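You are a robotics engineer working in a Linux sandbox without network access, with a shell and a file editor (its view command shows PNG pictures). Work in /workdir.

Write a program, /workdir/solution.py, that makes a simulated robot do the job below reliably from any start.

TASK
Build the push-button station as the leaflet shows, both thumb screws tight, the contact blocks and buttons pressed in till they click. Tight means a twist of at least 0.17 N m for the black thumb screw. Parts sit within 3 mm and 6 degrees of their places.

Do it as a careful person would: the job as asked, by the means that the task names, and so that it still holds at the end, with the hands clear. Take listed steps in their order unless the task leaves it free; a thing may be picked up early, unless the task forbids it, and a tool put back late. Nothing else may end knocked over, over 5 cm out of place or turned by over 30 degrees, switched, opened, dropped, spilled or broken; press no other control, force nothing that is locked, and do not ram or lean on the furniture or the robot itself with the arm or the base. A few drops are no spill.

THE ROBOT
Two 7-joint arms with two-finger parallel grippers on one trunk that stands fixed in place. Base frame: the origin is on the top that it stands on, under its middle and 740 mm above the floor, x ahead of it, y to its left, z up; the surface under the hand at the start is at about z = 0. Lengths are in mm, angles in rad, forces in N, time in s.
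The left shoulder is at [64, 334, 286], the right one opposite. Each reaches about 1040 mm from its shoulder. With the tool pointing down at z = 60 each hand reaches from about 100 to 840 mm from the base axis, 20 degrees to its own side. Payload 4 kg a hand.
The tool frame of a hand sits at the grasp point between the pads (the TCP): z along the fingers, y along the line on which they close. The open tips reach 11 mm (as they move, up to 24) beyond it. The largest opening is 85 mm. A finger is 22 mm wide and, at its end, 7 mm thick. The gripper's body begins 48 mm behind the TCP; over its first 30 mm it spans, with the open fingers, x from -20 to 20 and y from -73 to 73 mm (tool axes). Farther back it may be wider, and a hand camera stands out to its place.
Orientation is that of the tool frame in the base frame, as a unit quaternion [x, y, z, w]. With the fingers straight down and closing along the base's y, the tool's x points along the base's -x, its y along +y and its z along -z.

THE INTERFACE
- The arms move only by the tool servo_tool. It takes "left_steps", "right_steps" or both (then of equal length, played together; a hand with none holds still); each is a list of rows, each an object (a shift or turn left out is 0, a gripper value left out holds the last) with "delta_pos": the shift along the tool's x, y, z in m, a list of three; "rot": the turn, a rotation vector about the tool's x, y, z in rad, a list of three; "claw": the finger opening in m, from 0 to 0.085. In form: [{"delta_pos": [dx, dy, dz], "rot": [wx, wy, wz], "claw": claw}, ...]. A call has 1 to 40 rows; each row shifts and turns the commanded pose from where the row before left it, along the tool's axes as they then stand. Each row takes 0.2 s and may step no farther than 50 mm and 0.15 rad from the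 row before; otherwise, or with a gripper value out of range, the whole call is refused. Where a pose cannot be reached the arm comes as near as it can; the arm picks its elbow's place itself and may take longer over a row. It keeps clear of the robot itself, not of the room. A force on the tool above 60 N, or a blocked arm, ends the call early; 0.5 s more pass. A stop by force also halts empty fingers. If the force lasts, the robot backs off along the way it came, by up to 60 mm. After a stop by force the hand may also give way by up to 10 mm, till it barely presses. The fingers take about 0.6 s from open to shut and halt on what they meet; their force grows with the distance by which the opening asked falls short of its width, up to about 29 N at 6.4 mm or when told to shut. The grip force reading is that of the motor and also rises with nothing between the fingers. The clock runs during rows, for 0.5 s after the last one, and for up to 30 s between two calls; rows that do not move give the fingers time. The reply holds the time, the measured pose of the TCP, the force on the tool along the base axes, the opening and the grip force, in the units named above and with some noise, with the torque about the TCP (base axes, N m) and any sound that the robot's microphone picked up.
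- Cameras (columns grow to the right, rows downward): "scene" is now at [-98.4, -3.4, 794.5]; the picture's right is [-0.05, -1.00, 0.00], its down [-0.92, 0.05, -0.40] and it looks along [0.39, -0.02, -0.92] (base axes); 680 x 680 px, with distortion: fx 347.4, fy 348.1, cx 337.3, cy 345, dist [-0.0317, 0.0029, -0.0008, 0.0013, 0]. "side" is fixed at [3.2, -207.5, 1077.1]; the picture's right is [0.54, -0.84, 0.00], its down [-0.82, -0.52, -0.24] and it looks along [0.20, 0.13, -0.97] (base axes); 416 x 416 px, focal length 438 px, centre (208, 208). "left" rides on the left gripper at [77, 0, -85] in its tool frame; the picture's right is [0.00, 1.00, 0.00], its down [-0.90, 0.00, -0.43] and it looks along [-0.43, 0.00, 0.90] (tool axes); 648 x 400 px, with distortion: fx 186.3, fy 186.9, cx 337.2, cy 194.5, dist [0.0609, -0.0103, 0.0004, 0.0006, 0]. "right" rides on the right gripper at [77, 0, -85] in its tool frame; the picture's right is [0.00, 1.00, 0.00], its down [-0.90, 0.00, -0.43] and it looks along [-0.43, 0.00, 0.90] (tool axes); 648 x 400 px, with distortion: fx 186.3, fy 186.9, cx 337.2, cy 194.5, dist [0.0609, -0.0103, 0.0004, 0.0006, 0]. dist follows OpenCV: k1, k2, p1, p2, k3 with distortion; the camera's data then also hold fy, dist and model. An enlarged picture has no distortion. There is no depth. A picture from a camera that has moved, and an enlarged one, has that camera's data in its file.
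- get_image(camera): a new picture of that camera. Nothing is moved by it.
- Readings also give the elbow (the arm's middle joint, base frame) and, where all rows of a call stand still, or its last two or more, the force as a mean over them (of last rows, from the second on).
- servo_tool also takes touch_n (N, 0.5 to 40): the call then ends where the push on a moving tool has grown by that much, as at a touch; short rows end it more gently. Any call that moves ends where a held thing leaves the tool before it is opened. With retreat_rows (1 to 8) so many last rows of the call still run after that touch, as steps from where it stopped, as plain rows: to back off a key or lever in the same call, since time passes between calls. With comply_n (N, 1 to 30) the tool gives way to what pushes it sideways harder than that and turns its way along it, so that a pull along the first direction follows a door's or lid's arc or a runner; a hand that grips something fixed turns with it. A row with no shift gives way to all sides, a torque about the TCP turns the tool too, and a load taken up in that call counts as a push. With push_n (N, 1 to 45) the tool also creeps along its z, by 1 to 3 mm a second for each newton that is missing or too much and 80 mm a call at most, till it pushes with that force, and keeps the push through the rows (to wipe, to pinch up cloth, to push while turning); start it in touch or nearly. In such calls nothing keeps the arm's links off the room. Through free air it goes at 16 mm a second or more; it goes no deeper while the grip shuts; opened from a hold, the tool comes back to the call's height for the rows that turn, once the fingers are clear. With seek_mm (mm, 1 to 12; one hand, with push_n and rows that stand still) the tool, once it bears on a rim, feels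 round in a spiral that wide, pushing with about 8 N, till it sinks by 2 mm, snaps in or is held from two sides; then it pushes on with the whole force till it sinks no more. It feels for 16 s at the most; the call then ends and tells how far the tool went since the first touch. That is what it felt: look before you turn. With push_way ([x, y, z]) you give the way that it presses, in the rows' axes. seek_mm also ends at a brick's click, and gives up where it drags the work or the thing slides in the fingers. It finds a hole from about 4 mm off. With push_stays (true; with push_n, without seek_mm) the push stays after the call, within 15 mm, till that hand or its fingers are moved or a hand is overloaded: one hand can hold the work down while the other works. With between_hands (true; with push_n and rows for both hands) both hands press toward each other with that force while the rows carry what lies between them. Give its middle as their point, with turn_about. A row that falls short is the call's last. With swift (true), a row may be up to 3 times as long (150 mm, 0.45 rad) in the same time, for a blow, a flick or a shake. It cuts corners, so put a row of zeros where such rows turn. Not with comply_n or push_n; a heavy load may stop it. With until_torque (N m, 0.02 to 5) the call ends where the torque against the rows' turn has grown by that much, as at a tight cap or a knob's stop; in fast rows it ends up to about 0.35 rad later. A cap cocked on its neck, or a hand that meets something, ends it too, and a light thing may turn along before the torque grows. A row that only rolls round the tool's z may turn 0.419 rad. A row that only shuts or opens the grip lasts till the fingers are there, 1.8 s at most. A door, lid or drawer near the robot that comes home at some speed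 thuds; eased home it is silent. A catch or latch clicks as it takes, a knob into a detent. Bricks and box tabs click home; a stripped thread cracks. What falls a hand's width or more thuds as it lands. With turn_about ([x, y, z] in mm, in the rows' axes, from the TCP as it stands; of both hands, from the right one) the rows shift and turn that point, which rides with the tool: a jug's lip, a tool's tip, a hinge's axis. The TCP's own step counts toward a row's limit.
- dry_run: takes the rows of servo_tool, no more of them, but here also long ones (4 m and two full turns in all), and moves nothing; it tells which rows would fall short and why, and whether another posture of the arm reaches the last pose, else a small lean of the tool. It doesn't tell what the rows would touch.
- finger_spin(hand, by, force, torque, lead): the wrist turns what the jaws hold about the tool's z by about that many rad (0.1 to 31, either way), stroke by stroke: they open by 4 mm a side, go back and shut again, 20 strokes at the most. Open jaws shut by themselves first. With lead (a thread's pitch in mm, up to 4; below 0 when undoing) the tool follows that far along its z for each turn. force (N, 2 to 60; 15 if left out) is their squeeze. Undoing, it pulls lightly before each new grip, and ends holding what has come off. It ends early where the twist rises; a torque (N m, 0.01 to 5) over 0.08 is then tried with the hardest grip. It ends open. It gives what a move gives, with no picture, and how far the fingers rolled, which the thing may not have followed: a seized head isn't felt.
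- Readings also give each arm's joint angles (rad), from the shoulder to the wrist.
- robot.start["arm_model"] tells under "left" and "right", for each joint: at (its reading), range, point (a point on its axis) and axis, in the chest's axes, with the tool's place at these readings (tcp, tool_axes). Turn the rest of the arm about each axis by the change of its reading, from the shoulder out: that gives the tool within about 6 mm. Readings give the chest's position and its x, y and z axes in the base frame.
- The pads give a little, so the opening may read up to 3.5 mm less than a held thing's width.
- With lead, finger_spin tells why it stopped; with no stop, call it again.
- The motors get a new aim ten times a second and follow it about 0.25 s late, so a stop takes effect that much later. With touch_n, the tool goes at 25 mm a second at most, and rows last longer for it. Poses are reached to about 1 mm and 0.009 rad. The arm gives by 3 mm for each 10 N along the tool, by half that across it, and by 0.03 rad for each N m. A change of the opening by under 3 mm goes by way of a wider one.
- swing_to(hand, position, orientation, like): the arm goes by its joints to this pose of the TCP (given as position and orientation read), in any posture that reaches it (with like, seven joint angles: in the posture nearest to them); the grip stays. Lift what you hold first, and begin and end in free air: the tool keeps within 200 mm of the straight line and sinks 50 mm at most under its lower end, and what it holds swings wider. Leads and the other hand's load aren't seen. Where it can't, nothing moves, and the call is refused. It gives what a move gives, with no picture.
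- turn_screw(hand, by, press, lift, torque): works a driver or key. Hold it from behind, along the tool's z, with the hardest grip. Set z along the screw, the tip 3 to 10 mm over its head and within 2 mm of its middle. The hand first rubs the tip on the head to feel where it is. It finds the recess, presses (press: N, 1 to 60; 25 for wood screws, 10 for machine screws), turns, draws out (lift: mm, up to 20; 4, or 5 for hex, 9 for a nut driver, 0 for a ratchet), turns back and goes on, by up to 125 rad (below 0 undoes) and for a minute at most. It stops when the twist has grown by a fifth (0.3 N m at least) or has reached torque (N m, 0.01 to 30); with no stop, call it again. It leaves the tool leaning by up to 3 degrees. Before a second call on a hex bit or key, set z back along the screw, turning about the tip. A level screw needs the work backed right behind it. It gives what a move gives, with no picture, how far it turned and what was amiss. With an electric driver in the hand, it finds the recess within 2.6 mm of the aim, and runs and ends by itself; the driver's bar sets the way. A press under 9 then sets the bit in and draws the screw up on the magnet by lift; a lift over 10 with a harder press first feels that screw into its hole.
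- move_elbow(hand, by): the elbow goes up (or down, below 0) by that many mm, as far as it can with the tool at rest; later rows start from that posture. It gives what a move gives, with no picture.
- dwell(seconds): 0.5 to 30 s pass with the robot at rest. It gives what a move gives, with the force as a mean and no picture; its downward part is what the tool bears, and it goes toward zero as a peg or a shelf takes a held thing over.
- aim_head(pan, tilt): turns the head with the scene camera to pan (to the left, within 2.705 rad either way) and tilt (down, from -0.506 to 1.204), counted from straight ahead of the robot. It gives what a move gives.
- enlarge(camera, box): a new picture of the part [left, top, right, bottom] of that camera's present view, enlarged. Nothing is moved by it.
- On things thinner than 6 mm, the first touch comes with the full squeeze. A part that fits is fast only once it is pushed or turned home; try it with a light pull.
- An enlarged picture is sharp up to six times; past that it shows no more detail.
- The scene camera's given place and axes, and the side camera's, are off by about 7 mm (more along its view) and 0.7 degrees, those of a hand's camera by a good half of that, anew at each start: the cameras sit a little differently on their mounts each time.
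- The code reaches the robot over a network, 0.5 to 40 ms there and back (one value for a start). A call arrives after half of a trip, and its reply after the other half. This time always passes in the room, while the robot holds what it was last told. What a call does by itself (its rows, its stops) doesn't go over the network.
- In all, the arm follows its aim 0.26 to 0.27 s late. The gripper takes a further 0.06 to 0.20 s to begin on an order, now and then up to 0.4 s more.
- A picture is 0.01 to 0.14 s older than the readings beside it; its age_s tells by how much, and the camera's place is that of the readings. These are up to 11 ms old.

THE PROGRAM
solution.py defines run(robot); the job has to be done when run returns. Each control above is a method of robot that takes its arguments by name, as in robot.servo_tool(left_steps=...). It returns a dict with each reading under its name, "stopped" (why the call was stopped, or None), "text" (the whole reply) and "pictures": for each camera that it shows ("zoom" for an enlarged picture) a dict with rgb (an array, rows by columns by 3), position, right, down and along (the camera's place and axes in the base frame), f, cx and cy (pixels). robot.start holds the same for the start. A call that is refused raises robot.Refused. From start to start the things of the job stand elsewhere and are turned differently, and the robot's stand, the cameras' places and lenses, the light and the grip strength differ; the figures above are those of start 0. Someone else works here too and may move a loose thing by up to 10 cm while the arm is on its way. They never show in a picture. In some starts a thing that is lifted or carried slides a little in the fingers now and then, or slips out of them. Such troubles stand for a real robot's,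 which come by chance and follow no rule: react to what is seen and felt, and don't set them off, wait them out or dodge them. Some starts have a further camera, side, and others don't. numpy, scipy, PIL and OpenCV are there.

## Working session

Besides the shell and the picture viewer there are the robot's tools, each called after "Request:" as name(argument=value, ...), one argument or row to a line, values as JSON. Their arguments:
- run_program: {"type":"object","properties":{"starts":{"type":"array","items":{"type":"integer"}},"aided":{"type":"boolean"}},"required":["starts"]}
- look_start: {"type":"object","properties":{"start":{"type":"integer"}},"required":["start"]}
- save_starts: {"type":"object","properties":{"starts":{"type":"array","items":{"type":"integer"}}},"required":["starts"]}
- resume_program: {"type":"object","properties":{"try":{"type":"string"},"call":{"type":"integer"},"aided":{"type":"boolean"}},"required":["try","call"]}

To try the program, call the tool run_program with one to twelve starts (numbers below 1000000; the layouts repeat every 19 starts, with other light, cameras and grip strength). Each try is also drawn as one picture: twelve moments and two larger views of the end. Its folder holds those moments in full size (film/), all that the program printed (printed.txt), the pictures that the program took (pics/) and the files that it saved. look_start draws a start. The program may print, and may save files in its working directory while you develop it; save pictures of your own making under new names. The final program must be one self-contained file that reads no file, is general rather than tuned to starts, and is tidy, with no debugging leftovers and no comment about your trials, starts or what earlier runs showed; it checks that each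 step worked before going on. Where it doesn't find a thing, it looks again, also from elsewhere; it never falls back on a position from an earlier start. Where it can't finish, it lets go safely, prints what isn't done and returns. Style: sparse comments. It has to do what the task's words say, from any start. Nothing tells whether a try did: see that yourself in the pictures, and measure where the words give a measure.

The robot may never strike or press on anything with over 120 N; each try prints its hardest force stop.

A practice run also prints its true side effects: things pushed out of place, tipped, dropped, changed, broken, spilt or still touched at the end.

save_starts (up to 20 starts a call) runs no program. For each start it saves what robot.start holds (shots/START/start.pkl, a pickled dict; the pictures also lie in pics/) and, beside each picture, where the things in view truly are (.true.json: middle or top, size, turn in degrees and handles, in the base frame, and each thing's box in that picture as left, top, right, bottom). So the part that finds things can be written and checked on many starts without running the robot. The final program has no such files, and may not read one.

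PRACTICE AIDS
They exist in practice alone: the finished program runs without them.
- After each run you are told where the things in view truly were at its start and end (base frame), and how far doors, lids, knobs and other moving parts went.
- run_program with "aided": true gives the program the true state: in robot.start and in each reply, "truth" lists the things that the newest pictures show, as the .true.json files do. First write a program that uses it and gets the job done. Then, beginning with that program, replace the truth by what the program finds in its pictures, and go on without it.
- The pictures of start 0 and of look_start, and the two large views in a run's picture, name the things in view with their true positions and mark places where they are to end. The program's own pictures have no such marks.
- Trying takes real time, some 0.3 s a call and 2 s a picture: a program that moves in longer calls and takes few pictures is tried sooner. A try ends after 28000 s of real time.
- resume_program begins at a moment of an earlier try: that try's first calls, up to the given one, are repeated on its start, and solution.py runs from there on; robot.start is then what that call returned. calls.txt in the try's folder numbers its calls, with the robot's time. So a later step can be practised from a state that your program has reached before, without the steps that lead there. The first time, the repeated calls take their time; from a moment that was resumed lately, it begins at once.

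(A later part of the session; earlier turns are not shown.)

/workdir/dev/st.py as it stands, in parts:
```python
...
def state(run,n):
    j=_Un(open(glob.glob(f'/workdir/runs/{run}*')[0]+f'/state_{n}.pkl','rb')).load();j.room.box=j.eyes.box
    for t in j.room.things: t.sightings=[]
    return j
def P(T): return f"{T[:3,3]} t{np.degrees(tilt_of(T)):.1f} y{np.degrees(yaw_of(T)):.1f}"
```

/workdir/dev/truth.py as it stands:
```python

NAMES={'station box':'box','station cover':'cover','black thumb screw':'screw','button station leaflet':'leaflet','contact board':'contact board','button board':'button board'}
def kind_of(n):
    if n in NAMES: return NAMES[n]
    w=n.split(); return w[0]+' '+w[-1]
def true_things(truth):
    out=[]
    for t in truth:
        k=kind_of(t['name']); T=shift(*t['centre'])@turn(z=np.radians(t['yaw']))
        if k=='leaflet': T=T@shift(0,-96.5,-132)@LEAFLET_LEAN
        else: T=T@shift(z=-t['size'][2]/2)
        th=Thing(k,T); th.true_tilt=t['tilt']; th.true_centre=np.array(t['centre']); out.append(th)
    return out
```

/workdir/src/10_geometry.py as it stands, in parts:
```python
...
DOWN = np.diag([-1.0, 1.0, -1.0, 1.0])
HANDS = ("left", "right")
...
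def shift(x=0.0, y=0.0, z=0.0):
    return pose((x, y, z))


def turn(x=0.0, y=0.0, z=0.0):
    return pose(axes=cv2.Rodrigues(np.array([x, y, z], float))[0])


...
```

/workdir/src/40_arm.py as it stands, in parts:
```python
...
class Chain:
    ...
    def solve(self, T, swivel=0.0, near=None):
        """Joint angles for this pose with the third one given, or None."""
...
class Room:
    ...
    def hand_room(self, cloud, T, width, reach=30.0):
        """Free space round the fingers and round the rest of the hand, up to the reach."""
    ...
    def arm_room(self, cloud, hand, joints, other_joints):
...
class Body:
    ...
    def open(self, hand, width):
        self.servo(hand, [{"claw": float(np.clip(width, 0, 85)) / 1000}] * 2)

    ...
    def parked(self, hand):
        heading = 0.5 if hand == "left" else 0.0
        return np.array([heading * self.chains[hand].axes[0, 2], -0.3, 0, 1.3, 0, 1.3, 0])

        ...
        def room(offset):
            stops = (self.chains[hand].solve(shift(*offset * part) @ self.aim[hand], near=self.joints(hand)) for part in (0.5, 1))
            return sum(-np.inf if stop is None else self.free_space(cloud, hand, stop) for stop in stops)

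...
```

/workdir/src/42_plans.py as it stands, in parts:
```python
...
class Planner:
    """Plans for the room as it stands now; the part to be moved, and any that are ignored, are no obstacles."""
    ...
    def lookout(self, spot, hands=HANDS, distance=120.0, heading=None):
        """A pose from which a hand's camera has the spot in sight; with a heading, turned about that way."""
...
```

```bash
cd /workdir; cat src/40_arm.py
```

```text
# ---------------------------------------------------------------- arms

class Trouble(Exception):
    pass


class NoWay(Trouble):
    pass


def tip_length(width):
    return np.sqrt(57.15 ** 2 - (width / 2 - 5.5) ** 2) - 32.8


@cache
def hand_boxes(width):
    """Low and high corners of the boxes that make up a hand; the first four are its fingers."""
    half, tip = width / 2, tip_length(width)
    side = [(11, half, half + 7.5, tip - 38, tip), (9, half + 7.5, half + 14.5, tip - 42, tip - 8),
            (15, half - 1, half + 35, tip - 62, tip - 39), (20, 0, max(half + 35, 66), -100, min(tip - 60, -48))]
    boxes = [([-x, min(s * a, s * b), low], [x, max(s * a, s * b), high]) for x, a, b, low, high in side for s in (-1, 1)]
    boxes += [([-38, -38, -150], [38, 38, -100]), ([-57, -18, -122], [-31, 18, -83]), ([38, -14, -128], [101, 14, -82]),
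              ([0, -46, -200], [77, 46, -146])]
    return np.array(boxes, float)


CORNERS = np.array(list(product((0, 1), repeat=3)))
SIDES = np.array([[1, 0], [0, -1], [-1, 0], [0, 1]])


@cache
def hand_points(width):
    """Points all through the fingers and the front of the gripper."""
    return np.concatenate([list(product(*(np.linspace(a, b, int((b - a) / step) + 2) for a, b in zip(low, high))))
                           for (low, high), step in zip(hand_boxes(width), (4,) * 4 + (9,) * 4)])


def box_distances(boxes, points):
    """For each box, how far the nearest of the points (3 x N) is; zero if one lies inside."""
    middles, halves = np.float32(boxes.mean(1).T[..., None]), np.float32((boxes[:, 1] - boxes[:, 0]).T[..., None] / 2)
    squares = sum(np.maximum(np.abs(axis - middle) - half, 0) ** 2 for axis, middle, half in zip(points, middles, halves))
    return np.sqrt(squares.min(1, initial=1e6))


class Chain:
    """An arm's kinematics, from the robot's own model."""

    def __init__(self, start, hand):
        model, chest = start["arm_model"][hand], pose(start["chest position"], np.transpose(start["chest axes"]))
        self.limits = np.array(model["range"])
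        self.points = apply(chest, model["point"] + [model["tcp"]])
        self.axes = unit(np.array(model["axis"]) @ chest[:3, :3].T)
        self.tool = chest[:3, :3] @ np.transpose(model["tool_axes"])
        self.points, self.axes, tool = self.forward(-np.array(model["at"]))
        self.tool = tool[:3, :3]

    def forward(self, joints):
        turns = np.array(list(accumulate((cv2.Rodrigues(v)[0] for v in self.axes * np.asarray(joints)[:, None]), np.dot)))
        links = (turns @ (self.points[1:] - self.points[:-1])[..., None])[..., 0]
        points = np.concatenate([self.points[:1], links]).cumsum(0)
        return points, (turns @ self.axes[..., None])[..., 0], pose(points[7], turns[6] @ self.tool)

    def solve(self, T, swivel=0.0, near=None):
        """Joint angles for this pose with the third one given, or None."""
        if near is None:
            upper, lower, hand = (np.linalg.norm(self.points[a] - self.points[a + 2]) for a in (1, 3, 5))
            wrist = T[:3, 3] - hand * T[:3, 2] - self.points[1]
            span = np.linalg.norm(wrist)
            bend = np.arccos(np.clip((span ** 2 - upper ** 2 - lower ** 2) / (2 * upper * lower), -1, 1))
            if not 0.25 < bend < self.limits[3, 1] + 0.03:
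                return None
            side, ahead = lower * np.sin(bend) * np.sin(swivel), lower * np.sin(bend) * np.cos(swivel)
            flat = np.sqrt(max(wrist[0] ** 2 + wrist[1] ** 2 - side ** 2, 1))
            heading = np.arctan2(wrist[1], wrist[0]) - np.arctan2(side * self.axes[2, 2], flat)
            pitch = np.arctan2(flat, wrist[2]) - np.arctan2(ahead, upper + lower * np.cos(bend))
            joints = np.array([heading * self.axes[0, 2], pitch, swivel, bend, 0, 0, 0])
            M = self.tool @ self.forward(joints)[2][:3, :3].T @ T[:3, :3] @ self.tool.T
            joints[4:] = (np.arctan2(M[1, 2], M[0, 2]) * self.axes[4, 2], np.arccos(np.clip(M[2, 2], -1, 1)),
                          np.arctan2(M[2, 1], -M[2, 0]) * self.axes[6, 2])
        else:
            joints = np.array(near, float)
        free = [0, 1, 3, 4, 5, 6]
        for _ in range(15):
            points, axes, tool = self.forward(joints)
            error = np.r_[T[:3, 3] - points[7], 300 * rotvec(T @ inv(tool))]
            if np.abs(error).max() < 0.5:
                if near is None:
                    joints = (joints + np.pi) % (2 * np.pi) - np.pi
                return joints if self.slack(joints).min() > 0.04 else None
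            J = np.c_[np.cross(axes, points[7] - points[:7]), 300 * axes].T[:, free]
            joints[free] += np.clip(np.linalg.solve(J.T @ J + 30 * np.eye(6), J.T @ error), -0.4, 0.4)
        return None

    def slack(self, joints):
        return np.minimum(joints - self.limits[:, 0], self.limits[:, 1] - joints)

    def strain(self, joints):
        """How awkward a posture is: near its limits the arm shifts its elbow by itself."""
        return np.maximum(0, np.array([0.6, 0.5, 0.5, 0.15, 0.6, 0.25, 0.9]) - self.slack(joints)) @ [2, 2, 2, 8, 2, 4, 2] \
            + 0.6 * abs(joints[2]) + 3 * max(0, 0.3 - abs(joints[5]))

    @lru_cache(8)
    def balls(self, joints):
        """Centres and radii of balls that cover the arm from above its shoulder on; the last one is the hand."""
        p, _, tool = self.forward(joints)
        centres = [p[a] + np.arange(first, count + 1)[:, None] / count * (p[b] - p[a])
                   for a, b, first, count in ((1, 3, 2, 9), (3, 5, 1, 7), (5, 6, 1, 3))]
        return np.concatenate(centres + [apply(tool, [[10, 0, -70]])]), np.r_[np.full(17, 52.0), 68, 105]


def robot_points(chains):
    """Points on the trunk and on the columns that carry the shoulders."""
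    rings = [lifted(circle(57), z) for z in range(0, 50, 6)]
    rings += [lifted(walk(rectangle(210, 56, -27), 4)[0], z) for z in range(72, 112, 6)]
    rings += [lifted(circle(26, -10 - 0.15 * (z - 100), sides=16), z) for z in range(100, 800, 12)]
    rings += [np.array([-80, 0, 810]) + 75 * sphere_points(150)]
    columns = {hand: np.concatenate([lifted(circle(48 if z < 170 else 56, *chain.points[0, :2]), z) for z in range(0, 340, 7)])
               for hand, chain in chains.items()}
    return np.concatenate(rings), columns


class Cloud:
    def __init__(self, points):
        self.points, self.columns = points, np.float32(points.T).copy()
        self.tree = cKDTree(points[np.unique(np.round(points / 5), axis=0, return_index=True)[1]])

    def distances(self, points, limit):
        """Roughly how far these points are from the cloud, or infinity beyond the limit."""
        return self.tree.query(points, eps=0.02, distance_upper_bound=limit)[0]

    def within(self, T, low, high):
        """The points (3 x N) inside a box in the frame T."""
        x, y, z = local = np.float32(T[:3, :3].T) @ self.columns - np.float32(T[:3, 3] @ T[:3, :3])[:, None]
        return local[:, (x > low[0]) & (x < high[0]) & (y > low[1]) & (y < high[1]) & (z > low[2]) & (z < high[2])]


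class Room:
    """What the arms must keep clear of."""

    def __init__(self, chains):
        self.box = Thing("box", np.eye(4))
        self.things, self.chains, self.barred = [self.box], chains, []
        self.table = np.c_[SIDES, [3000] * 4]
        self.trunk, self.columns = robot_points(chains)

    def add(self, match):
        self.things.append(Thing(match.kind, match.T))
        return self.things[-1]

    def cloud(self, without=()):
        points = [apply(thing.T, thing.shape.hull) for thing in self.things if thing not in without and not thing.held]
        return Cloud(np.concatenate(points + [self.trunk, *self.columns.values()]))

    def strays(self):
        """The loose parts that lie in the box or on it."""
        return [thing for thing in self.things if thing.loose and (np.abs(apply(inv(self.box.T), thing.middle)[:2]) < (100, 32)).all()]

    def bars(self, hand, T):
        """Whether the robot has said that this hand can't get to a pose like T."""
        return any(hand == who and (apart(T, barred) < np.array([15, 0.2])).all() for who, barred in self.barred)

    def on_table(self, points, sides=4):
        """How far inside the table's far, right, near and left edges the points lie."""
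        return (self.table[:sides, 2] - points[:, :2] @ self.table[:sides, :2].T).min(1)

    def off_walls(self, points):
        return self.on_table(points, 2)

    def hand_room(self, cloud, T, width, reach=30.0):
        """Free space round the fingers and round the rest of the hand, up to the reach."""
        boxes = hand_boxes(round(width))
        corners = apply(T, boxes[:, CORNERS, [0, 1, 2]].reshape(-1, 3))
        gaps = np.minimum(corners[:, 2], self.off_walls(corners) - 15).reshape(-1, 8).min(1)
        points = cloud.within(T, (-57 - reach, -78 - reach, -200 - reach), (101 + reach, 78 + reach, 25 + reach))
        gaps[8:] = np.minimum(gaps[8:], box_distances(boxes[8:], points[:, points[2] < reach - 82]))
        points = points[:, np.abs(points[0]) < 20 + reach]
        points[1] = np.abs(points[1])
        gaps[:8] = np.minimum(gaps[:8], box_distances(boxes[1:8:2], points).repeat(2))
        return min(gaps[:4].min(), reach), min(gaps[4:].min(), reach)

    def arm_room(self, cloud, hand, joints, other_joints):
        centres, radii = self.chains[hand].balls(tuple(joints))
        others, other_radii = self.chains[other(hand)].balls(tuple(other_joints))
        spans = np.linalg.norm(centres[:, None] - others, axis=2) - radii[:, None] - other_radii
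        centres, radii = centres[:-1], radii[:-1]
        return min((cloud.distances(centres[2:], 100) - radii[2:]).min(), spans.min(),
                   (np.minimum(self.off_walls(centres) - 20, centres[:, 2]) - radii).min())


def other(hand):
    return HANDS[hand == "left"]


def row(start, end):
    step = inv(start) @ end
    return {"delta_pos": (step[:3, 3] / 1000).tolist(), "rot": rotvec(step).tolist()}


# A part in a hand, the grasp that was meant, and the part's pose in the tool frame.
Load = namedtuple("Load", "thing grasp grip")


class Body:
    """The robot's moves, with the commanded poses and the last readings."""

    def __init__(self, robot):
        self.robot, self.reply = robot, robot.start
        self.chains = {hand: Chain(robot.start, hand) for hand in HANDS}
        self.room = Room(self.chains)
        self.aim = {hand: self.tool(hand) for hand in HANDS}
        self.load = dict.fromkeys(HANDS)
        self.sounds = ""

    def tool(self, hand):
        return pose(self.reply[f"{hand}_position"], Rotation.from_quat(self.reply[f"{hand}_orientation"]).as_matrix())

    def joints(self, hand):
        return np.array(self.reply[f"{hand}_joint angles"])

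    def width(self, hand):
        return self.reply[f"{hand}_width"]

    def force(self, hand):
        return np.array(self.reply.get(f"{hand}_mean force") or self.reply[f"{hand}_ft_force"])

    def solids(self, without=None):
        """Convex solids, each as points on it, that cover the robot, leaving out one arm."""
        solids = [self.room.trunk[self.room.trunk[:, 2] < 112], self.room.trunk[abs(self.room.trunk[:, 2] - 350) < 250]]
        for hand in HANDS:
            points, _, tool = self.chains[hand].forward(self.joints(hand))
            solids.append(self.room.columns[hand][::5])
            if hand != without:
                solids += [np.r_[a + 58 * SIGHTS[::3], b + 58 * SIGHTS[::3]] for a, b in zip(points[:6], points[1:7])]
                solids.append(apply(tool, hand_boxes(round(self.width(hand)))[:, CORNERS, [0, 1, 2]].reshape(-1, 3)))
        return solids

    def note(self, reply):
        self.reply = reply
        self.sounds += " ".join(line for line in reply["text"].splitlines() if "sound" in line or "heard" in line)
        return reply["stopped"]

    def servo(self, hand, rows, **options):
        return self.note(self.robot.servo_tool(**{f"{hand}_steps": rows}, **options))

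    def rest(self, hand, rows=1):
        self.servo(hand, [{}] * rows)

    def open(self, hand, width):
        self.servo(hand, [{"claw": float(np.clip(width, 0, 85)) / 1000}] * 2)

    def glide(self, hand, T, step=30.0, touch=None):
        """Go straight to T. With touch, say whether something stopped the hand; else a stop is trouble."""
        start = self.aim[hand]
        length, angle = apart(start, T)
        count = int(np.ceil(max(length / step, angle / min(0.12, step / 150), 1)))
        way = [between(start, T, i / count) for i in range(count + 1)]
        rows = [row(a, b) for a, b in zip(way, way[1:])] + ([] if touch else [{}])
        for i in range(0, len(rows), 40):
            stopped = self.servo(hand, rows[i:i + 40], **({"touch_n": touch} if touch else {}))
            if stopped:
                self.aim[hand] = self.tool(hand)
                if touch and "row's line" in stopped:
                    done = (self.tool(hand) - start)[:3, 3] @ (T - start)[:3, 3] / max(length, 1e-6) ** 2
                    self.aim[hand] = between(start, T, np.clip(done, 0, 1))
                    return True
                raise Trouble(f"the {hand} hand was stopped: {stopped}")
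        self.aim[hand] = T
        if apart(self.tool(hand), T)[0] > (3 if "out of reach" in self.reply["text"] else 12):
            self.aim[hand] = self.tool(hand)
            self.room.barred.append((hand, T))
            raise Trouble(f"the {hand} hand fell short")
        return False

    def gets_through(self, hand, poses):
        rows = list(map(row, [self.aim[hand], *poses], poses))
        return "fall short" not in self.robot.dry_run(**{f"{hand}_steps": rows})["text"]

    def can_reach(self, reach, rise=50):
        """Ask the robot whether the hand can close in from where it is, and rise again."""
        if not self.gets_through(reach.hand, [reach.hover, reach.T @ shift(z=1.5), shift(z=rise) @ reach.T]):
            self.room.barred.append((reach.hand, reach.T))
        return not self.room.bars(reach.hand, reach.T)

    def trim(self, hand, T, within=0.3):
        """Take out the small error with which the arm has come to T."""
        for leeway in (1, 1, 1, 1, 1.2, 1.3, 1.4, 1.5, 1.7, 2, 2.3, 2.6):
            length, angle = apart(self.tool(hand), T)
            if length > 6:
                self.aim[hand] = self.tool(hand)
                raise Trouble(f"the {hand} hand isn't where it should be")
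            if np.linalg.norm((self.tool(hand) - T)[:3, 3] * [1, 1, 0.6]) < leeway * within and angle < leeway * 0.012:
                break
            if self.servo(hand, [row(self.tool(hand), between(self.tool(hand), T, 0.8)), {}]):
                self.aim[hand] = self.tool(hand)
                raise Trouble(f"the {hand} hand was stopped")
        self.aim[hand] = T

    def push(self, hand, force, rows, move=np.eye(4), **options):
        """Press straight down, and meanwhile make the move."""
        way = [between(self.aim[hand], move @ self.aim[hand], i / rows) for i in range(rows + 1)]
        steps = [row(a, b) if max(apart(a, b)) > 1e-6 else {} for a, b in zip(way, way[1:])]
        self.servo(hand, steps, push_n=force, push_way=(-self.tool(hand)[2, :3]).tolist(), **options)
        self.aim[hand] = self.tool(hand)

    def press(self, hand, force, rows=8):
        """Push till the force is there or something snaps."""
        for _ in range(4):
            self.push(hand, force, rows)
            if self.force(hand)[2] > 0.5 * force or "snap" in self.sounds:
                break

    def ease(self, hand):
        for _ in range(3):
            if self.force(hand)[2] < 3:
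                break
            self.push(hand, 1, 7)

    def carried(self, hand):
        """The part in this hand, with its pose brought up to date."""
        load = self.load[hand]
        load.thing.T = self.tool(hand) @ load.grip
        return load.thing

    def posture(self, cloud, hand, poses, margin=12.0):
        """The easiest posture in which the arm passes through these poses: (strain, joints at each) or None."""
        chain, best = self.chains[hand], None
        for swivel in (0.0, 0.45, -0.45, 0.9, -0.9):
            if best and best[0] < 0.6 * abs(swivel) + 0.2:
                break
            found = []
            for T in poses:
                joints = chain.solve(T, swivel, found[-1] if found else None)
                if joints is None or self.room.arm_room(cloud, hand, joints, self.parked(other(hand))) < margin:
                    break
                found.append(joints)
            else:
                strain = max(map(chain.strain, found))
                if not best or strain < best[0]:
                    best = strain, found
        return best

    def parked(self, hand):
        heading = 0.5 if hand == "left" else 0.0
        return np.array([heading * self.chains[hand].axes[0, 2], -0.3, 0, 1.3, 0, 1.3, 0])

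    def free_space(self, cloud, hand, joints):
        tool = self.chains[hand].forward(joints)[2]
        gaps = [*self.room.hand_room(cloud, tool, self.width(hand)),
                self.room.arm_room(cloud, hand, joints, self.joints(other(hand))) + 10]
        if self.load[hand]:
            thing, _, grip = self.load[hand]
            points = apply(tool @ grip, thing.shape.hull[::7])
            gaps += [cloud.distances(points, 40).min() - 3, points[:, 2].min()]
        return min(gaps)

    def way_room(self, cloud, hand, stops):
        """The least free space on a way through these postures."""
        least = np.inf
        for start, end in zip(stops, stops[1:]):
            for part in np.linspace(0, 1, int(np.abs(end - start).max() / 0.04) + 3)[1:]:
                least = min(least, self.free_space(cloud, hand, start + part * (end - start)))
                if least <= 0:
                    return least
        return least

    def ways(self, cloud, hand, start, end):
        """Ways between two postures, the simplest first."""
        chain = self.chains[hand]

        def moved(joints, offset):
            found = chain.solve(shift(*offset) @ chain.forward(joints)[2], near=joints)
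            return joints if found is None else found

        def freer(joints):
            options = [moved(joints, offset) for offset in (*lifted(circle(110, sides=8), 40), *lifted(circle(60, sides=8), 0))]
            return max(options, key=lambda option: self.free_space(cloud, hand, option) + 3 * self.way_room(cloud, hand, [joints, option]))

        def tucked(joints):
            return np.array([joints[0], -0.1, 0, 2.0, 0, 1.2, joints[6]])

        def vias(a, b):
            yield []
            yield [moved((a + b) / 2, (0, 0, 80))]
            a_high, b_high = moved(a, (0, 0, 90)), moved(b, (0, 0, 90))
            yield from ([a_high], [b_high], [a_high, b_high], [moved(a, (0, 0, 200)), moved(b, (0, 0, 200))],
                        [a_high, tucked(a), tucked(b), b_high], [a_high, self.parked(hand), b_high])

        yield from ([start, *via, end] for via in vias(start, end))
        a, b = freer(start), freer(end)
        yield from ([start, a, *via, b, end] for via in vias(a, b))

    def swing(self, hand, joints, T=None, splits=3):
        chain, start = self.chains[hand], self.joints(hand)
        T = chain.forward(joints)[2] if T is None else T
        try:
            stopped = self.note(self.robot.swing_to(hand=hand, position=T[:3, 3].tolist(), like=joints.tolist(),
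                                                    orientation=Rotation.from_matrix(T[:3, :3]).as_quat().tolist()))
        except self.robot.Refused as refusal:
            if not splits:
                raise NoWay(f"the {hand} arm can't get there: {refusal}")
            self.swing(hand, (start + joints) / 2, splits=splits - 1)
            return self.swing(hand, joints, T, splits - 1)
        self.aim[hand] = self.tool(hand) if stopped else T
        if stopped:
            raise Trouble(f"the {hand} arm was stopped: {stopped}")

    def get_free(self, cloud, hand):
        """Feel the way out of a spot in which the hand or its load seems to touch something."""
        def room(offset):
            stops = (self.chains[hand].solve(shift(*offset * part) @ self.aim[hand], near=self.joints(hand)) for part in (0.5, 1))
            return sum(-np.inf if stop is None else self.free_space(cloud, hand, stop) for stop in stops)

        for offset in sorted([np.array([0, 0, 60]), *lifted(circle(50, sides=8), 35)], key=room, reverse=True)[:4]:
            if self.gets_through(hand, [shift(*offset) @ self.aim[hand]]):
                return self.glide(hand, shift(*offset) @ self.aim[hand], touch=5)

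    def travel(self, hand, joints, T=None, again=True):
        """Swing to a posture, by way of others where the direct way is tight."""
        start, cloud = self.joints(hand), self.room.cloud()
        enough = min(22, *(max(self.free_space(cloud, hand, end) - 1, 3) for end in (start, joints)))
        best, best_room = None, 0
        for way in self.ways(cloud, hand, start, joints):
            room = self.way_room(cloud, hand, way)
            if room > best_room + 2:
                best, best_room = way, room
            if best_room >= enough:
                break
        if not best and again and self.free_space(cloud, hand, start) < 4:
            self.get_free(cloud, hand)
            return self.travel(hand, joints, T, False)
        if not best:
            raise NoWay(f"there is no free way for the {hand} arm")
        for stop in best[1:-1]:
            if np.abs(stop - self.joints(hand)).max() > 0.05:
                self.swing(hand, stop)
        self.swing(hand, joints, T)

    def park(self, hand):
        if np.abs(self.joints(hand) - self.parked(hand)).max() > 0.3:
            self.travel(hand, self.parked(hand))

    def bring(self, reach, alone=True):
        """Take a hand to where it begins to close in; say whether it got there."""
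        if alone:
            self.park(other(reach.hand))
        try:
            self.travel(reach.hand, reach.joints, reach.hover)
        except NoWay:
            self.room.barred.append((reach.hand, reach.T))
            return False
        return True
```

```bash
cd /workdir; cat dev/st.py dev/t18.py; head -30 runs/032_start300/log.txt | cut -c1-420; ls runs/032_start300 runs/032_start300/pics | head -40; for s in 301 302 303 304 305 306 307; do grep furnish runs/032_start$s/log.txt | cut -c1-90; done
```

```text
# load a state pickle offline:  job=state('023_start191',149)
exec(open('/workdir/dev/lib.py').read())
class _Un(pickle.Unpickler):
    def persistent_load(s,p): return SHAPES[p[1]] if p[0]=='shape' else None if p[0]=='robot' else globals()[p[1]]
def state(run,n):
    j=_Un(open(glob.glob(f'/workdir/runs/{run}*')[0]+f'/state_{n}.pkl','rb')).load();j.room.box=j.eyes.box
    for t in j.room.things: t.sightings=[]
    return j
def P(T): return f"{T[:3,3]} t{np.degrees(tilt_of(T)):.1f} y{np.degrees(yaw_of(T)):.1f}"
exec(open('/workdir/dev/st.py').read())
job=state('028_start204',371);b=job.body
th=[t for t in b.room.things if t.sort=='screw' and t.loose][0]
print(b.chains['left'].points[:2],b.room.table, [(t.kind,t.middle) for t in b.room.things if np.linalg.norm(t.middle-th.middle)<250])
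pl=Planner(b,th);import collections;C=collections.Counter()
for g in grasps('screw'):
    T=th.T@g.T
    if lean_of(T)>STEEPEST or not g.fits: continue
    r=pl.clearance(T,g.width,False)
    if not r: C[(g.width,round(np.degrees(lean_of(T))),'tight')]+=1;continue
    print(g.width,round(np.degrees(lean_of(T))),T[:3,2],T[:3,0],r,[bool(pl.reach(T,h,g.width)) for h in HANDS],[b.chains[h].solve(T) is not None for h in HANDS])
print(C)
   0      0 == begin left green block try 1
   9     21 furnish [734.8 561.2  62.  770.1] box [306.1  26.3  -0. ] t0.0 y0.7 0.86 ['leaflet [482.6  82.8   0. ] t63.0 y-92.4', 'contact board [325.  356.8   0. ] t0.0 y-90.3', 'button board [ 326.1 -152.2   -0. ] t0.0 y-90.7']
  21     51 calibrate left v7 [302.6  20.    0. ] t0.0 y1.0 [ 3.9 -1.5  2.4] [ 0.   0.8 -0.2] ['0.95', '0.83', '0.96', '0.96', '0.96', '0.96', '0.96', '0.87']
  34     93 calibrate right v11 [302.6  20.1   0. ] t0.0 y0.8 [-0.  -0.5 -1.1] [ 0.4  0.2 -0. ] ['0.94', '0.82', '0.99', '0.99', '0.99', '0.68', '0.99', '0.90']
  40     99 furnish [728.4 573.1  66.5 760. ] box [302.7  20.2  -0. ] t0.0 y0.8 0.91 ['leaflet [478.5  77.1   0. ] t63.0 y-92.2', 'contact board [319.9 351.3   0. ] t0.0 y-90.3', 'button board [ 323.2 -159.2   -0. ] t0.0 y-90.4']
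  40     99 == hunt  
  42     99 adopt scene v18 TAKEN green plate [ 270.5 -159.3   21.7] t0 s0.78 c772 sc1644
  43     99 adopt scene v19 TAKEN green block [400.8 214.6  27.7] t22 s0.85 c1028 sc1564
  44     99 adopt scene v20 TAKEN green block [199.6 200.1  16.6] t0 s0.95 c874 sc1914
  45     99 adopt scene v21 TAKEN green button [ 186.5 -100.    17.2] t0 s0.85 c375 sc1170
  46     99 adopt scene v22 TAKEN red plate [ 269.9 -227.4   21.7] t0 s0.83 c773 sc1700
  47     99 adopt scene v23 TAKEN red button [416.  -94.7  30.2] t0 s0.69 c1178 sc1550
  48     99 adopt scene v24 TAKEN red block [231.8 256.1  26.7] t0 s0.91 c712 sc1575
  49     99 adopt scene v25 TAKEN blue plate [271.1 -91.2  21.7] t0 s0.89 c819 sc1966
  50     99 adopt scene v26 TAKEN screw [214.2 109.2  15.7] t2 s0.88 c433 sc654
  50     99 scan scene v17 [320.   0.   0.] gone [] missing ['cover', 'screw', 'blue button']
  52     99 adopt scene v28 TAKEN cover [409.3 435.4  18.4] t1 s0.97 c7225 sc12863
  53     99 adopt scene v29 no green block [ 26.6 311.7  22. ] t75 s0.65 c65 sc98
  54     99 adopt scene v30 no red block [233.6 258.7  25.6] t91 s0.76 c-14 sc99
  55     99 adopt scene v31 no green block [353.9 490.8  25.5] t7 s0.32 c292 sc131
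  55     99 scan scene v27 [320. 330.   0.] gone [] missing ['screw', 'blue button']
  57     99 adopt scene v33 TAKEN blue button [ 222.6 -297.2   17.2] t0 s0.85 c455 sc1226
  57     99 scan scene v32 [ 320. -330.    0.] gone [] missing ['screw']
  59     99 adopt scene v35 no screw [ 17.2 310.4  18.1] t162 s0.63 c28 sc71
  60     99 adopt scene v36 no screw [220.6 267.7  14.9] t99 s0.21 c8 sc6
  60     99 scan scene v34 [450. 400.   0.] gone [] missing ['screw']
  61     99 scan scene v37 [ 450. -400.    0.] gone [] missing ['screw']
  65    136 adopt left v39 no green button [198.6 390.8  25. ] t25 s0.16 c-459 sc-62
  66    136 adopt left v40 no screw [ 84.2 376.2  15.3] t30 s0.49 c213 sc145
  67    136 adopt left v41 TAKEN screw [166.  434.6   7.8] t65 s0.91 c213 sc520
runs/032_start300:
calls.txt
film
film.png
log.txt
pics
printed.txt
solution.py
state_0.pkl
state_108.pkl
state_160.pkl
state_204.pkl
state_214.pkl
state_224.pkl
state_234.pkl
state_244.pkl
state_254.pkl
state_264.pkl
state_274.pkl
state_284.pkl
state_294.pkl
state_304.pkl
state_314.pkl
state_67.pkl
views.pkl

runs/032_start300/pics:
000_left.json
000_left.png
000_right.json
000_right.png
000_scene.json
000_scene.png
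000_side.json
000_side.png
008_zoom.json
008_zoom.png
009_zoom.json
009_zoom.png
010_zoom.json
   9     20 furnish [676.7 575.2 114.  760.5] box [233.8  94.4   0. ] t0.0 y-82.6 0.97 ['l
  40    101 furnish [676.2 577.3 113.9 755.3] box [233.1  90.8   0. ] t0.0 y-82.5 1.00 ['l
   9     20 furnish [693.8 758.8  99.9 561. ] box [ 271.9 -105.6   -0. ] t0.0 y-82.6 0.70 
  40     99 furnish [680.9 772.9 114.5 561.2] box [ 264.9 -104.    -0. ] t0.0 y-81.1 0.94 
   9     20 furnish [758.1 650.   44.9 688.9] box [313.3  48.7   0. ] t0.0 y-24.6 0.67 ['l
  40     95 furnish [728.2 675.8  66.  659. ] box [291.2  27.1   0. ] t0.0 y-24.9 0.97 ['l
   9     21 furnish [741.1 721.4  51.9 602.9] box [373.3 -75.5  -0. ] t0.0 y95.2 0.86 ['le
  40     98 furnish [728.  725.4  65.9 608.3] box [361.5 -78.6   0. ] t0.0 y95.0 0.99 ['le
   9     20 furnish [736.6 739.8  67.5 608.2] box [290.8 -32.8   0. ] t0.0 y-9.0 0.65 ['le
  40     98 furnish [728.4 723.3  65.7 610.9] box [290.2 -27.    0. ] t0.0 y-8.6 0.93 ['le
   9     20 furnish [743.6 700.4  69.6 661.3] box [250.  -23.3   0. ] t0.0 y-25.4 0.51 ['l
  40     94 furnish [728.8 676.6  64.6 657.6] box [249.6 -19.8   0. ] t0.0 y-25.5 0.95 ['l
   9     18 furnish [674.9 754.3 112.  565.3] box [ 231.6 -138.4   -0. ] t0.0 y-3.0 0.78 [
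  40     99 furnish [679.  770.6 113.3 562.8] box [ 236.1 -143.5    0. ] t0.0 y-2.4 0.94 [
```

View /workdir/runs/032_start300/film.png

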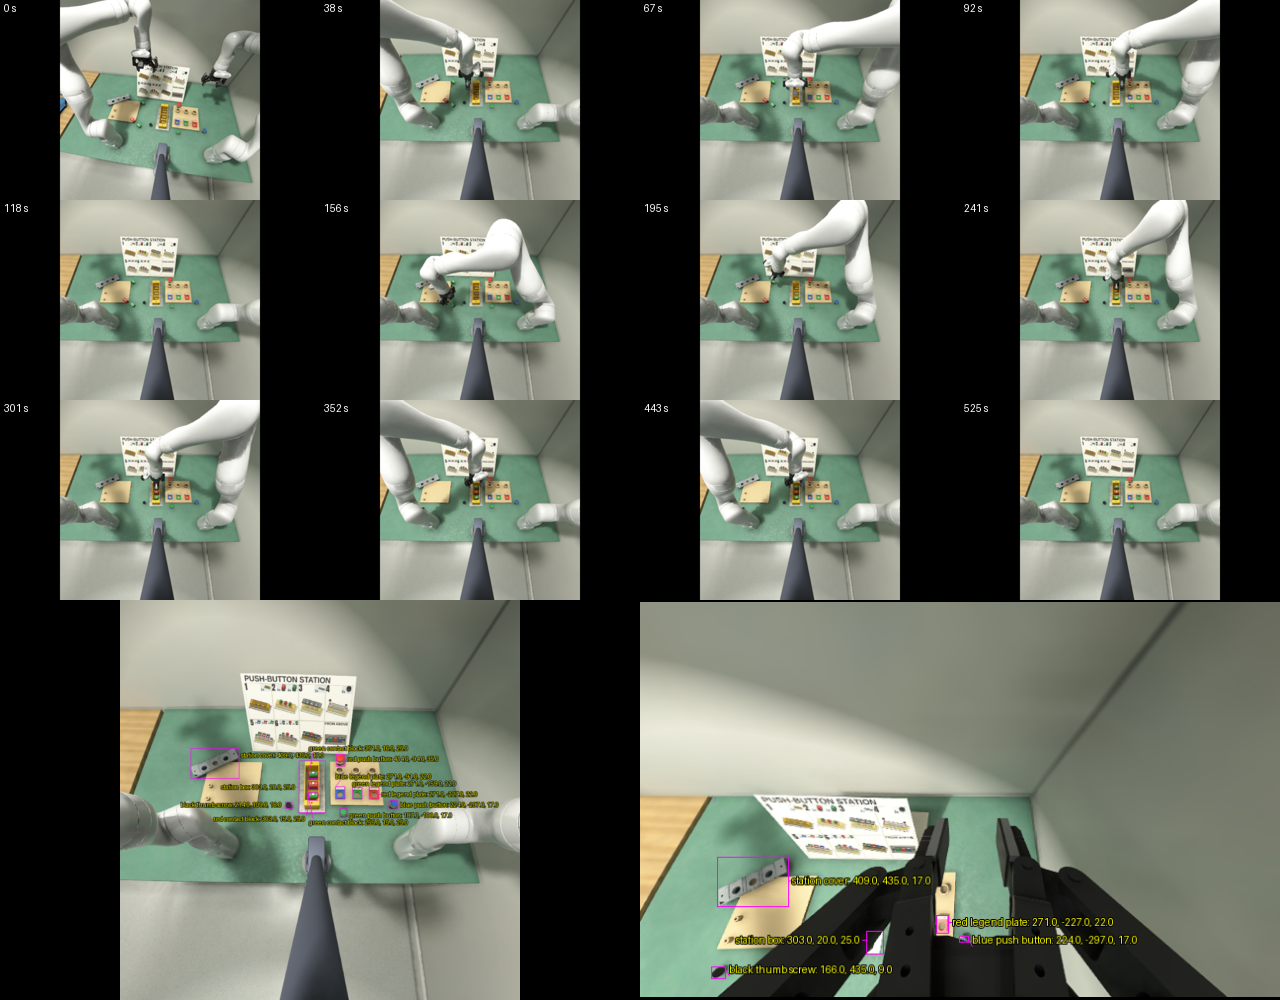

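```bash
cd /workdir; cat dev/lib.py; cat > dev/t20.py <<'E'
exec(open('/workdir/dev/st.py').read())
job=state('032_start300',204);b=job.body
th=[t for t in b.room.things if t.sort=='cover'][0]
print(P(th.T),b.room.table)
for t in b.room.things: print(t.kind,t.middle,t.held,t.fitted)
pl=Planner(b,th)
print(pl.lookout(th.middle,HANDS,100,0.0))
print(pl.lookout(th.middle,HANDS,100))
for yaw in np.arange(12)*np.pi/6:
    T=shift(*th.middle)@turn(z=yaw)@DOWN@shift(0,0,-100)
    print(round(np.degrees(yaw)),b.room.hand_room(pl.cloud,T,85),[b.chains[h].solve(T) for h in HANDS])
    j=b.chains['left'].solve(T)
    if j is not None: print('   ',b.room.arm_room(pl.cloud,'left',j,b.parked('right')))
E
python3 dev/t20.py
```

```text
import glob,pickle,sys,time,os
os.environ.setdefault('OPENBLAS_NUM_THREADS','1')
for _f in sorted(glob.glob('/workdir/src/*.py'))+['/workdir/dev/truth.py']:
    exec(compile(open(_f).read(),_f,'exec'))
np.set_printoptions(precision=2,suppress=True,linewidth=170)
DATA=sorted(glob.glob('/workdir/runs/009*')+glob.glob('/workdir/runs/014*'))
def load(run):
    d=pickle.load(open(run+'/data.pkl','rb'))
    for l in d['log']: l['pic']['rgb']=cv2.imdecode(l['pic']['rgb'],1)
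    if 'start' in d and 'truth' in d['start']: d['things']=true_things(d['start']['truth'])
    return d
def montage(out,ims,cols,scale=1,labels=None):
    ims=[cv2.resize(np.ascontiguousarray(i[...,::-1]),None,fx=scale,fy=scale,interpolation=cv2.INTER_AREA if scale<=1 else cv2.INTER_CUBIC) for i in ims]
    H=max(i.shape[0] for i in ims);W=max(i.shape[1] for i in ims);o=[]
    for k,i in enumerate(ims):
        c=np.zeros((H,W,3),np.uint8);c[:i.shape[0],:i.shape[1]]=i
        if labels: cv2.putText(c,str(labels[k]),(3,12),0,0.4,(0,255,255),1)
        o.append(c)
    while len(o)%cols:o.append(np.zeros((H,W,3),np.uint8))
    cv2.imwrite(out,np.vstack([np.hstack(o[i:i+cols]) for i in range(0,len(o),cols)]))
MOUNT0=pose([77,0,-84.5],np.transpose([[0,1,0],[-np.cos(.445),0,-np.sin(.445)],[-np.sin(.445),0,np.cos(.445)]]))
def views_of(d):
    cams={}
    for l in d['log']:
        c=l['cam'];p=l['pic']
        base=camera_pose(p) if c=='scene' else l['tool']
        if c not in cams:
            cams[c]=Camera(p,base)
            if c!='scene': cams[c].mount=MOUNT0.copy()
        l['view']=View(p,cams[c],base,l['width'])
    return cams
def overlay(view,items,scale=1,crop=None):
    im=cv2.resize(view.rgb,None,fx=scale,fy=scale,interpolation=cv2.INTER_CUBIC)
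    for shape,T,*o in items:
        m=Marks(view,shape,T,1,o[0] if o else ()); s=m.support(inv(view.T)@T)
        for p,k in zip(m.pixels,s): cv2.circle(im,tuple(np.round(((p+.5)*scale-.5)*16).astype(int)),14,(255,255,0) if k else (255,0,255),-1,cv2.LINE_AA,4)
    if crop is not None:
        u=view.pixels(apply(items[0][1],items[0][0].middle))*scale; w,h=crop
        x=int(np.clip(u[0]-w/2,0,max(im.shape[1]-w,0)));y=int(np.clip(u[1]-h/2,0,max(im.shape[0]-h,0)));im=im[y:y+h,x:x+w]
    return im
def calibrated(r):
    d=load(r);cams=views_of(d);cal=pickle.load(open('/workdir/dev/cal.pkl','rb'))
    for h in HANDS: cams[h].mount=cal[r,h][1]
    d['cams']=cams;d['box']=cal[r,'left'][0];return d

def fix_scene(d):
    box=[t for t in d['things'] if t.kind=='box'][0];box.T=d['box']
    v=[l['view'] for l in d['log'] if l['cam']=='scene' and l['tag']==d['things'].index(box)][0];best=None
    c=Clues(v,box.middle,1.2);T=search(c,'box',[shift(x,y,0)@box.T for x in(-15,0,15) for y in(-15,0,15)],[8,8,0],[0,0,.03])[0]
    A,s=refine([v],box.shape,T,(8,8,10,.01,.01,.02),blur=2);v.camera.mount=inv(v.base)@box.T@inv(A)@v.base
    for c in d['cams']:
        d['cams'][c].table=table_tone(tones([l['view'] for l in d['log'] if l['cam']==c and l['tag']==d['things'].index(box)][0].rgb),np.array([-.3,-.17,4.8]),.05)
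    return s
[576.64 192.71  25.64] t17.7 y173.5 [[  1.    -0.   728.42]
 [ -0.    -1.   573.12]
 [ -1.     0.    66.52]
 [  0.     1.   760.01]]
box [303.07  20.55  25.  ] False False
leaflet [547.21  74.45 131.63] False False
contact board [319.47 350.31  12.5 ] False False
button board [ 323.21 -159.18   15.5 ] False False
green plate [ 270.48 -159.31   21.7 ] False False
green block [351.05  16.06  25.67] False True
green block [255.52  15.21  25.53] False True
green button [ 186.55 -100.04   17.2 ] False False
red plate [ 269.88 -227.45   21.7 ] False False
red button [415.97 -94.73  30.24] False False
red block [303.2   15.55  25.12] False True
blue plate [271.09 -91.2   21.7 ] False False
screw [214.24 109.22  15.69] False False
blue button [ 222.57 -297.18   17.2 ] False False
screw [166.   434.62   7.82] False False
cover [575.11 193.53  31.07] False False
None
None
0 (np.float64(0.0), np.float64(0.0)) [array([0.26, 0.69, 0.  , 1.45, 0.  , 1.  , 2.89]), None]
    -25.672473002749577
30 (np.float64(0.0), np.float64(0.0)) [array([0.26, 0.69, 0.  , 1.45, 0.  , 1.  , 2.36]), None]
    -25.637862848000204
60 (np.float64(3.271817922592163), np.float64(0.0)) [array([0.26, 0.69, 0.  , 1.45, 0.  , 1.  , 1.84]), None]
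    -25.601385127555083
90 (np.float64(10.945223808288574), np.float64(0.0)) [array([0.26, 0.69, 0.  , 1.45, 0.  , 1.  , 1.31]), None]
    -25.572807414205016
120 (np.float64(2.2806496620178223), np.float64(0.0)) [array([0.26, 0.69, 0.  , 1.45, 0.  , 1.  , 0.79]), None]
    -25.559764920042078
150 (np.float64(0.0), np.float64(0.0)) [array([0.26, 0.69, 0.  , 1.45, 0.  , 1.  , 0.27]), None]
    -25.567825346509302
180 (np.float64(0.0), np.float64(0.0)) [array([ 0.26,  0.69,  0.  ,  1.45,  0.  ,  1.  , -0.26]), None]
    -25.598126818723983
210 (np.float64(0.0), np.float64(0.0)) [array([ 0.26,  0.69,  0.  ,  1.45,  0.  ,  1.  , -0.78]), None]
    -25.63497925703122
240 (np.float64(3.271817922592163), np.float64(0.0)) [array([ 0.26,  0.69,  0.  ,  1.45,  0.  ,  1.  , -1.3 ]), None]
    -25.668511888656127
270 (np.float64(10.945223808288574), np.float64(0.0)) [array([ 0.26,  0.69,  0.  ,  1.45,  0.  ,  1.  , -1.83]), None]
    -25.68972283623029
300 (np.float64(2.2806496620178223), np.float64(0.0)) [array([ 0.26,  0.69,  0.  ,  1.45,  0.  ,  1.  , -2.35]), None]
    -25.701915941198294
330 (np.float64(0.0), np.float64(0.0)) [array([ 0.26,  0.69,  0.  ,  1.45,  0.  ,  1.  , -2.87]), None]
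    -25.695926212017774
```

```bash
cd /workdir; grep -n "cover" runs/032_start300/log.txt | head -12 | cut -c1-200; grep -n "TAKEN cover" runs/032_start30[1-7]/log.txt | cut -c1-200; cat dev/vw.py
```

```text
16:  50     99 scan scene v17 [320.   0.   0.] gone [] missing ['cover', 'screw', 'blue button']
17:  52     99 adopt scene v28 TAKEN cover [409.3 435.4  18.4] t1 s0.97 c7225 sc12863
54: 112    197 adopt right v52 TAKEN cover [575.1 193.5  31.1] t18 s0.83 c9000 sc7295
57: 114    197 scan right v51 [400.8 214.6  27.7] gone ['cover'] missing []
92: 204    297 == begin cover try 1
96: 204    297 == recover
99: 210    305 adopt scene v72 no cover [409.2 435.3  18.4] t1 s0.96 c7199 sc12795
104: 214    313 == begin cover try 2
108: 214    313 == recover
111: 220    323 adopt scene v77 no cover [408.8 435.   19.1] t1 s0.96 c7069 sc12606
116: 224    331 == begin cover try 3
120: 224    331 == recover
runs/032_start301/log.txt:16:  51    101 adopt scene v27 TAKEN cover [226.6 500.1  10.5] t1 s0.76 c3661 sc4228
runs/032_start301/log.txt:35:  86    176 adopt right v39 TAKEN cover [ 488.4 -152.6   58.6] t147 s0.71 c11225 sc10963
runs/032_start301/log.txt:115: 268    435 adopt right v77 TAKEN cover [561.5 -48.   27. ] t166 s0.62 c10935 sc6651
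runs/032_start301/log.txt:125: 276    446 adopt scene v82 TAKEN cover [225.  495.9  14.7] t6 s0.75 c3381 sc4374
runs/032_start301/log.txt:146: 308    501 adopt scene v92 TAKEN cover [220.7 507.3  14.4] t179 s0.77 c2840 sc3567
runs/032_start302/log.txt:7:  42     99 adopt scene v18 TAKEN cover [367.3 234.2  19.9] t10 s0.91 c6597 sc11105
runs/032_start303/log.txt:7:  42     95 adopt scene v18 TAKEN cover [406.3 313.6  15.7] t0 s0.98 c8632 sc13421
runs/032_start304/log.txt:7:  42     98 adopt scene v18 TAKEN cover [151.7 233.2  16.4] t3 s0.82 c8620 sc12062
runs/032_start305/log.txt:7:  42     98 adopt scene v18 TAKEN cover [410.7 316.9  14.4] t11 s0.75 c7429 sc8677
runs/032_start306/log.txt:7:  42     94 adopt scene v18 TAKEN cover [395.4 336.5  13.6] t1 s0.89 c9262 sc13773
runs/032_start307/log.txt:7:  42     99 adopt scene v18 TAKEN cover [352.9 186.1  23.4] t1 s0.81 c8431 sc11851
# usage: vw.py RUN v1 v2 ... [-s scale] [-c cols] [-r raw] [-a all things]
import sys
exec(open('/workdir/dev/lib.py').read())
class Cam: pass
def views(run):
    import glob
    run=glob.glob(f'/workdir/runs/{run}*')[0]
    return pickle.load(open(run+'/views.pkl','rb'))
def mkview(d):
    c=Cam();c.mount=d['mount'];c.table=d['table']
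    rgb=np.ascontiguousarray(cv2.imdecode(d['jpg'],1)[...,::-1])
    return View(dict(rgb=rgb,f=d['f'],cx=d['centre'][0],cy=d['centre'][1]),c,d['base'],d['width'])
def things_of(d):
    out=[]
    for k,T,f,h in d['things']:
        t=Thing(k,T);t.fitted,t.held=f,h;out.append(t)
    return out
if __name__=='__main__':
    a=sys.argv[1:];opt={'-s':1.0,'-c':2}
    for o in list(opt):
        if o in a: i=a.index(o);opt[o]=float(a[i+1]);del a[i:i+2]
    raw='-r' in a;al='-a' in a;a=[x for x in a if x not in('-r','-a')]
    D=views(a[0]);ims=[];labs=[]
    for n in a[1:]:
        r=raw or n.endswith('r');n=n.rstrip('r');d=D['views'][int(n)];v=mkview(d)
        items=[] if r else [(SHAPES[k],T) for k,T in d.get('show',[])]
        if al and not r: items+=[(SHAPES[k],T) for k,T,f,h in d['things'] if not h and v.inside(v.pixels(T[:3,3]),-100)]
        ims.append(overlay(v,items,1));labs.append(f"v{n} {d['name']} {d['by']}")
    montage('/workdir/dev/out.png',ims,int(opt['-c']),opt['-s'],labs)
```

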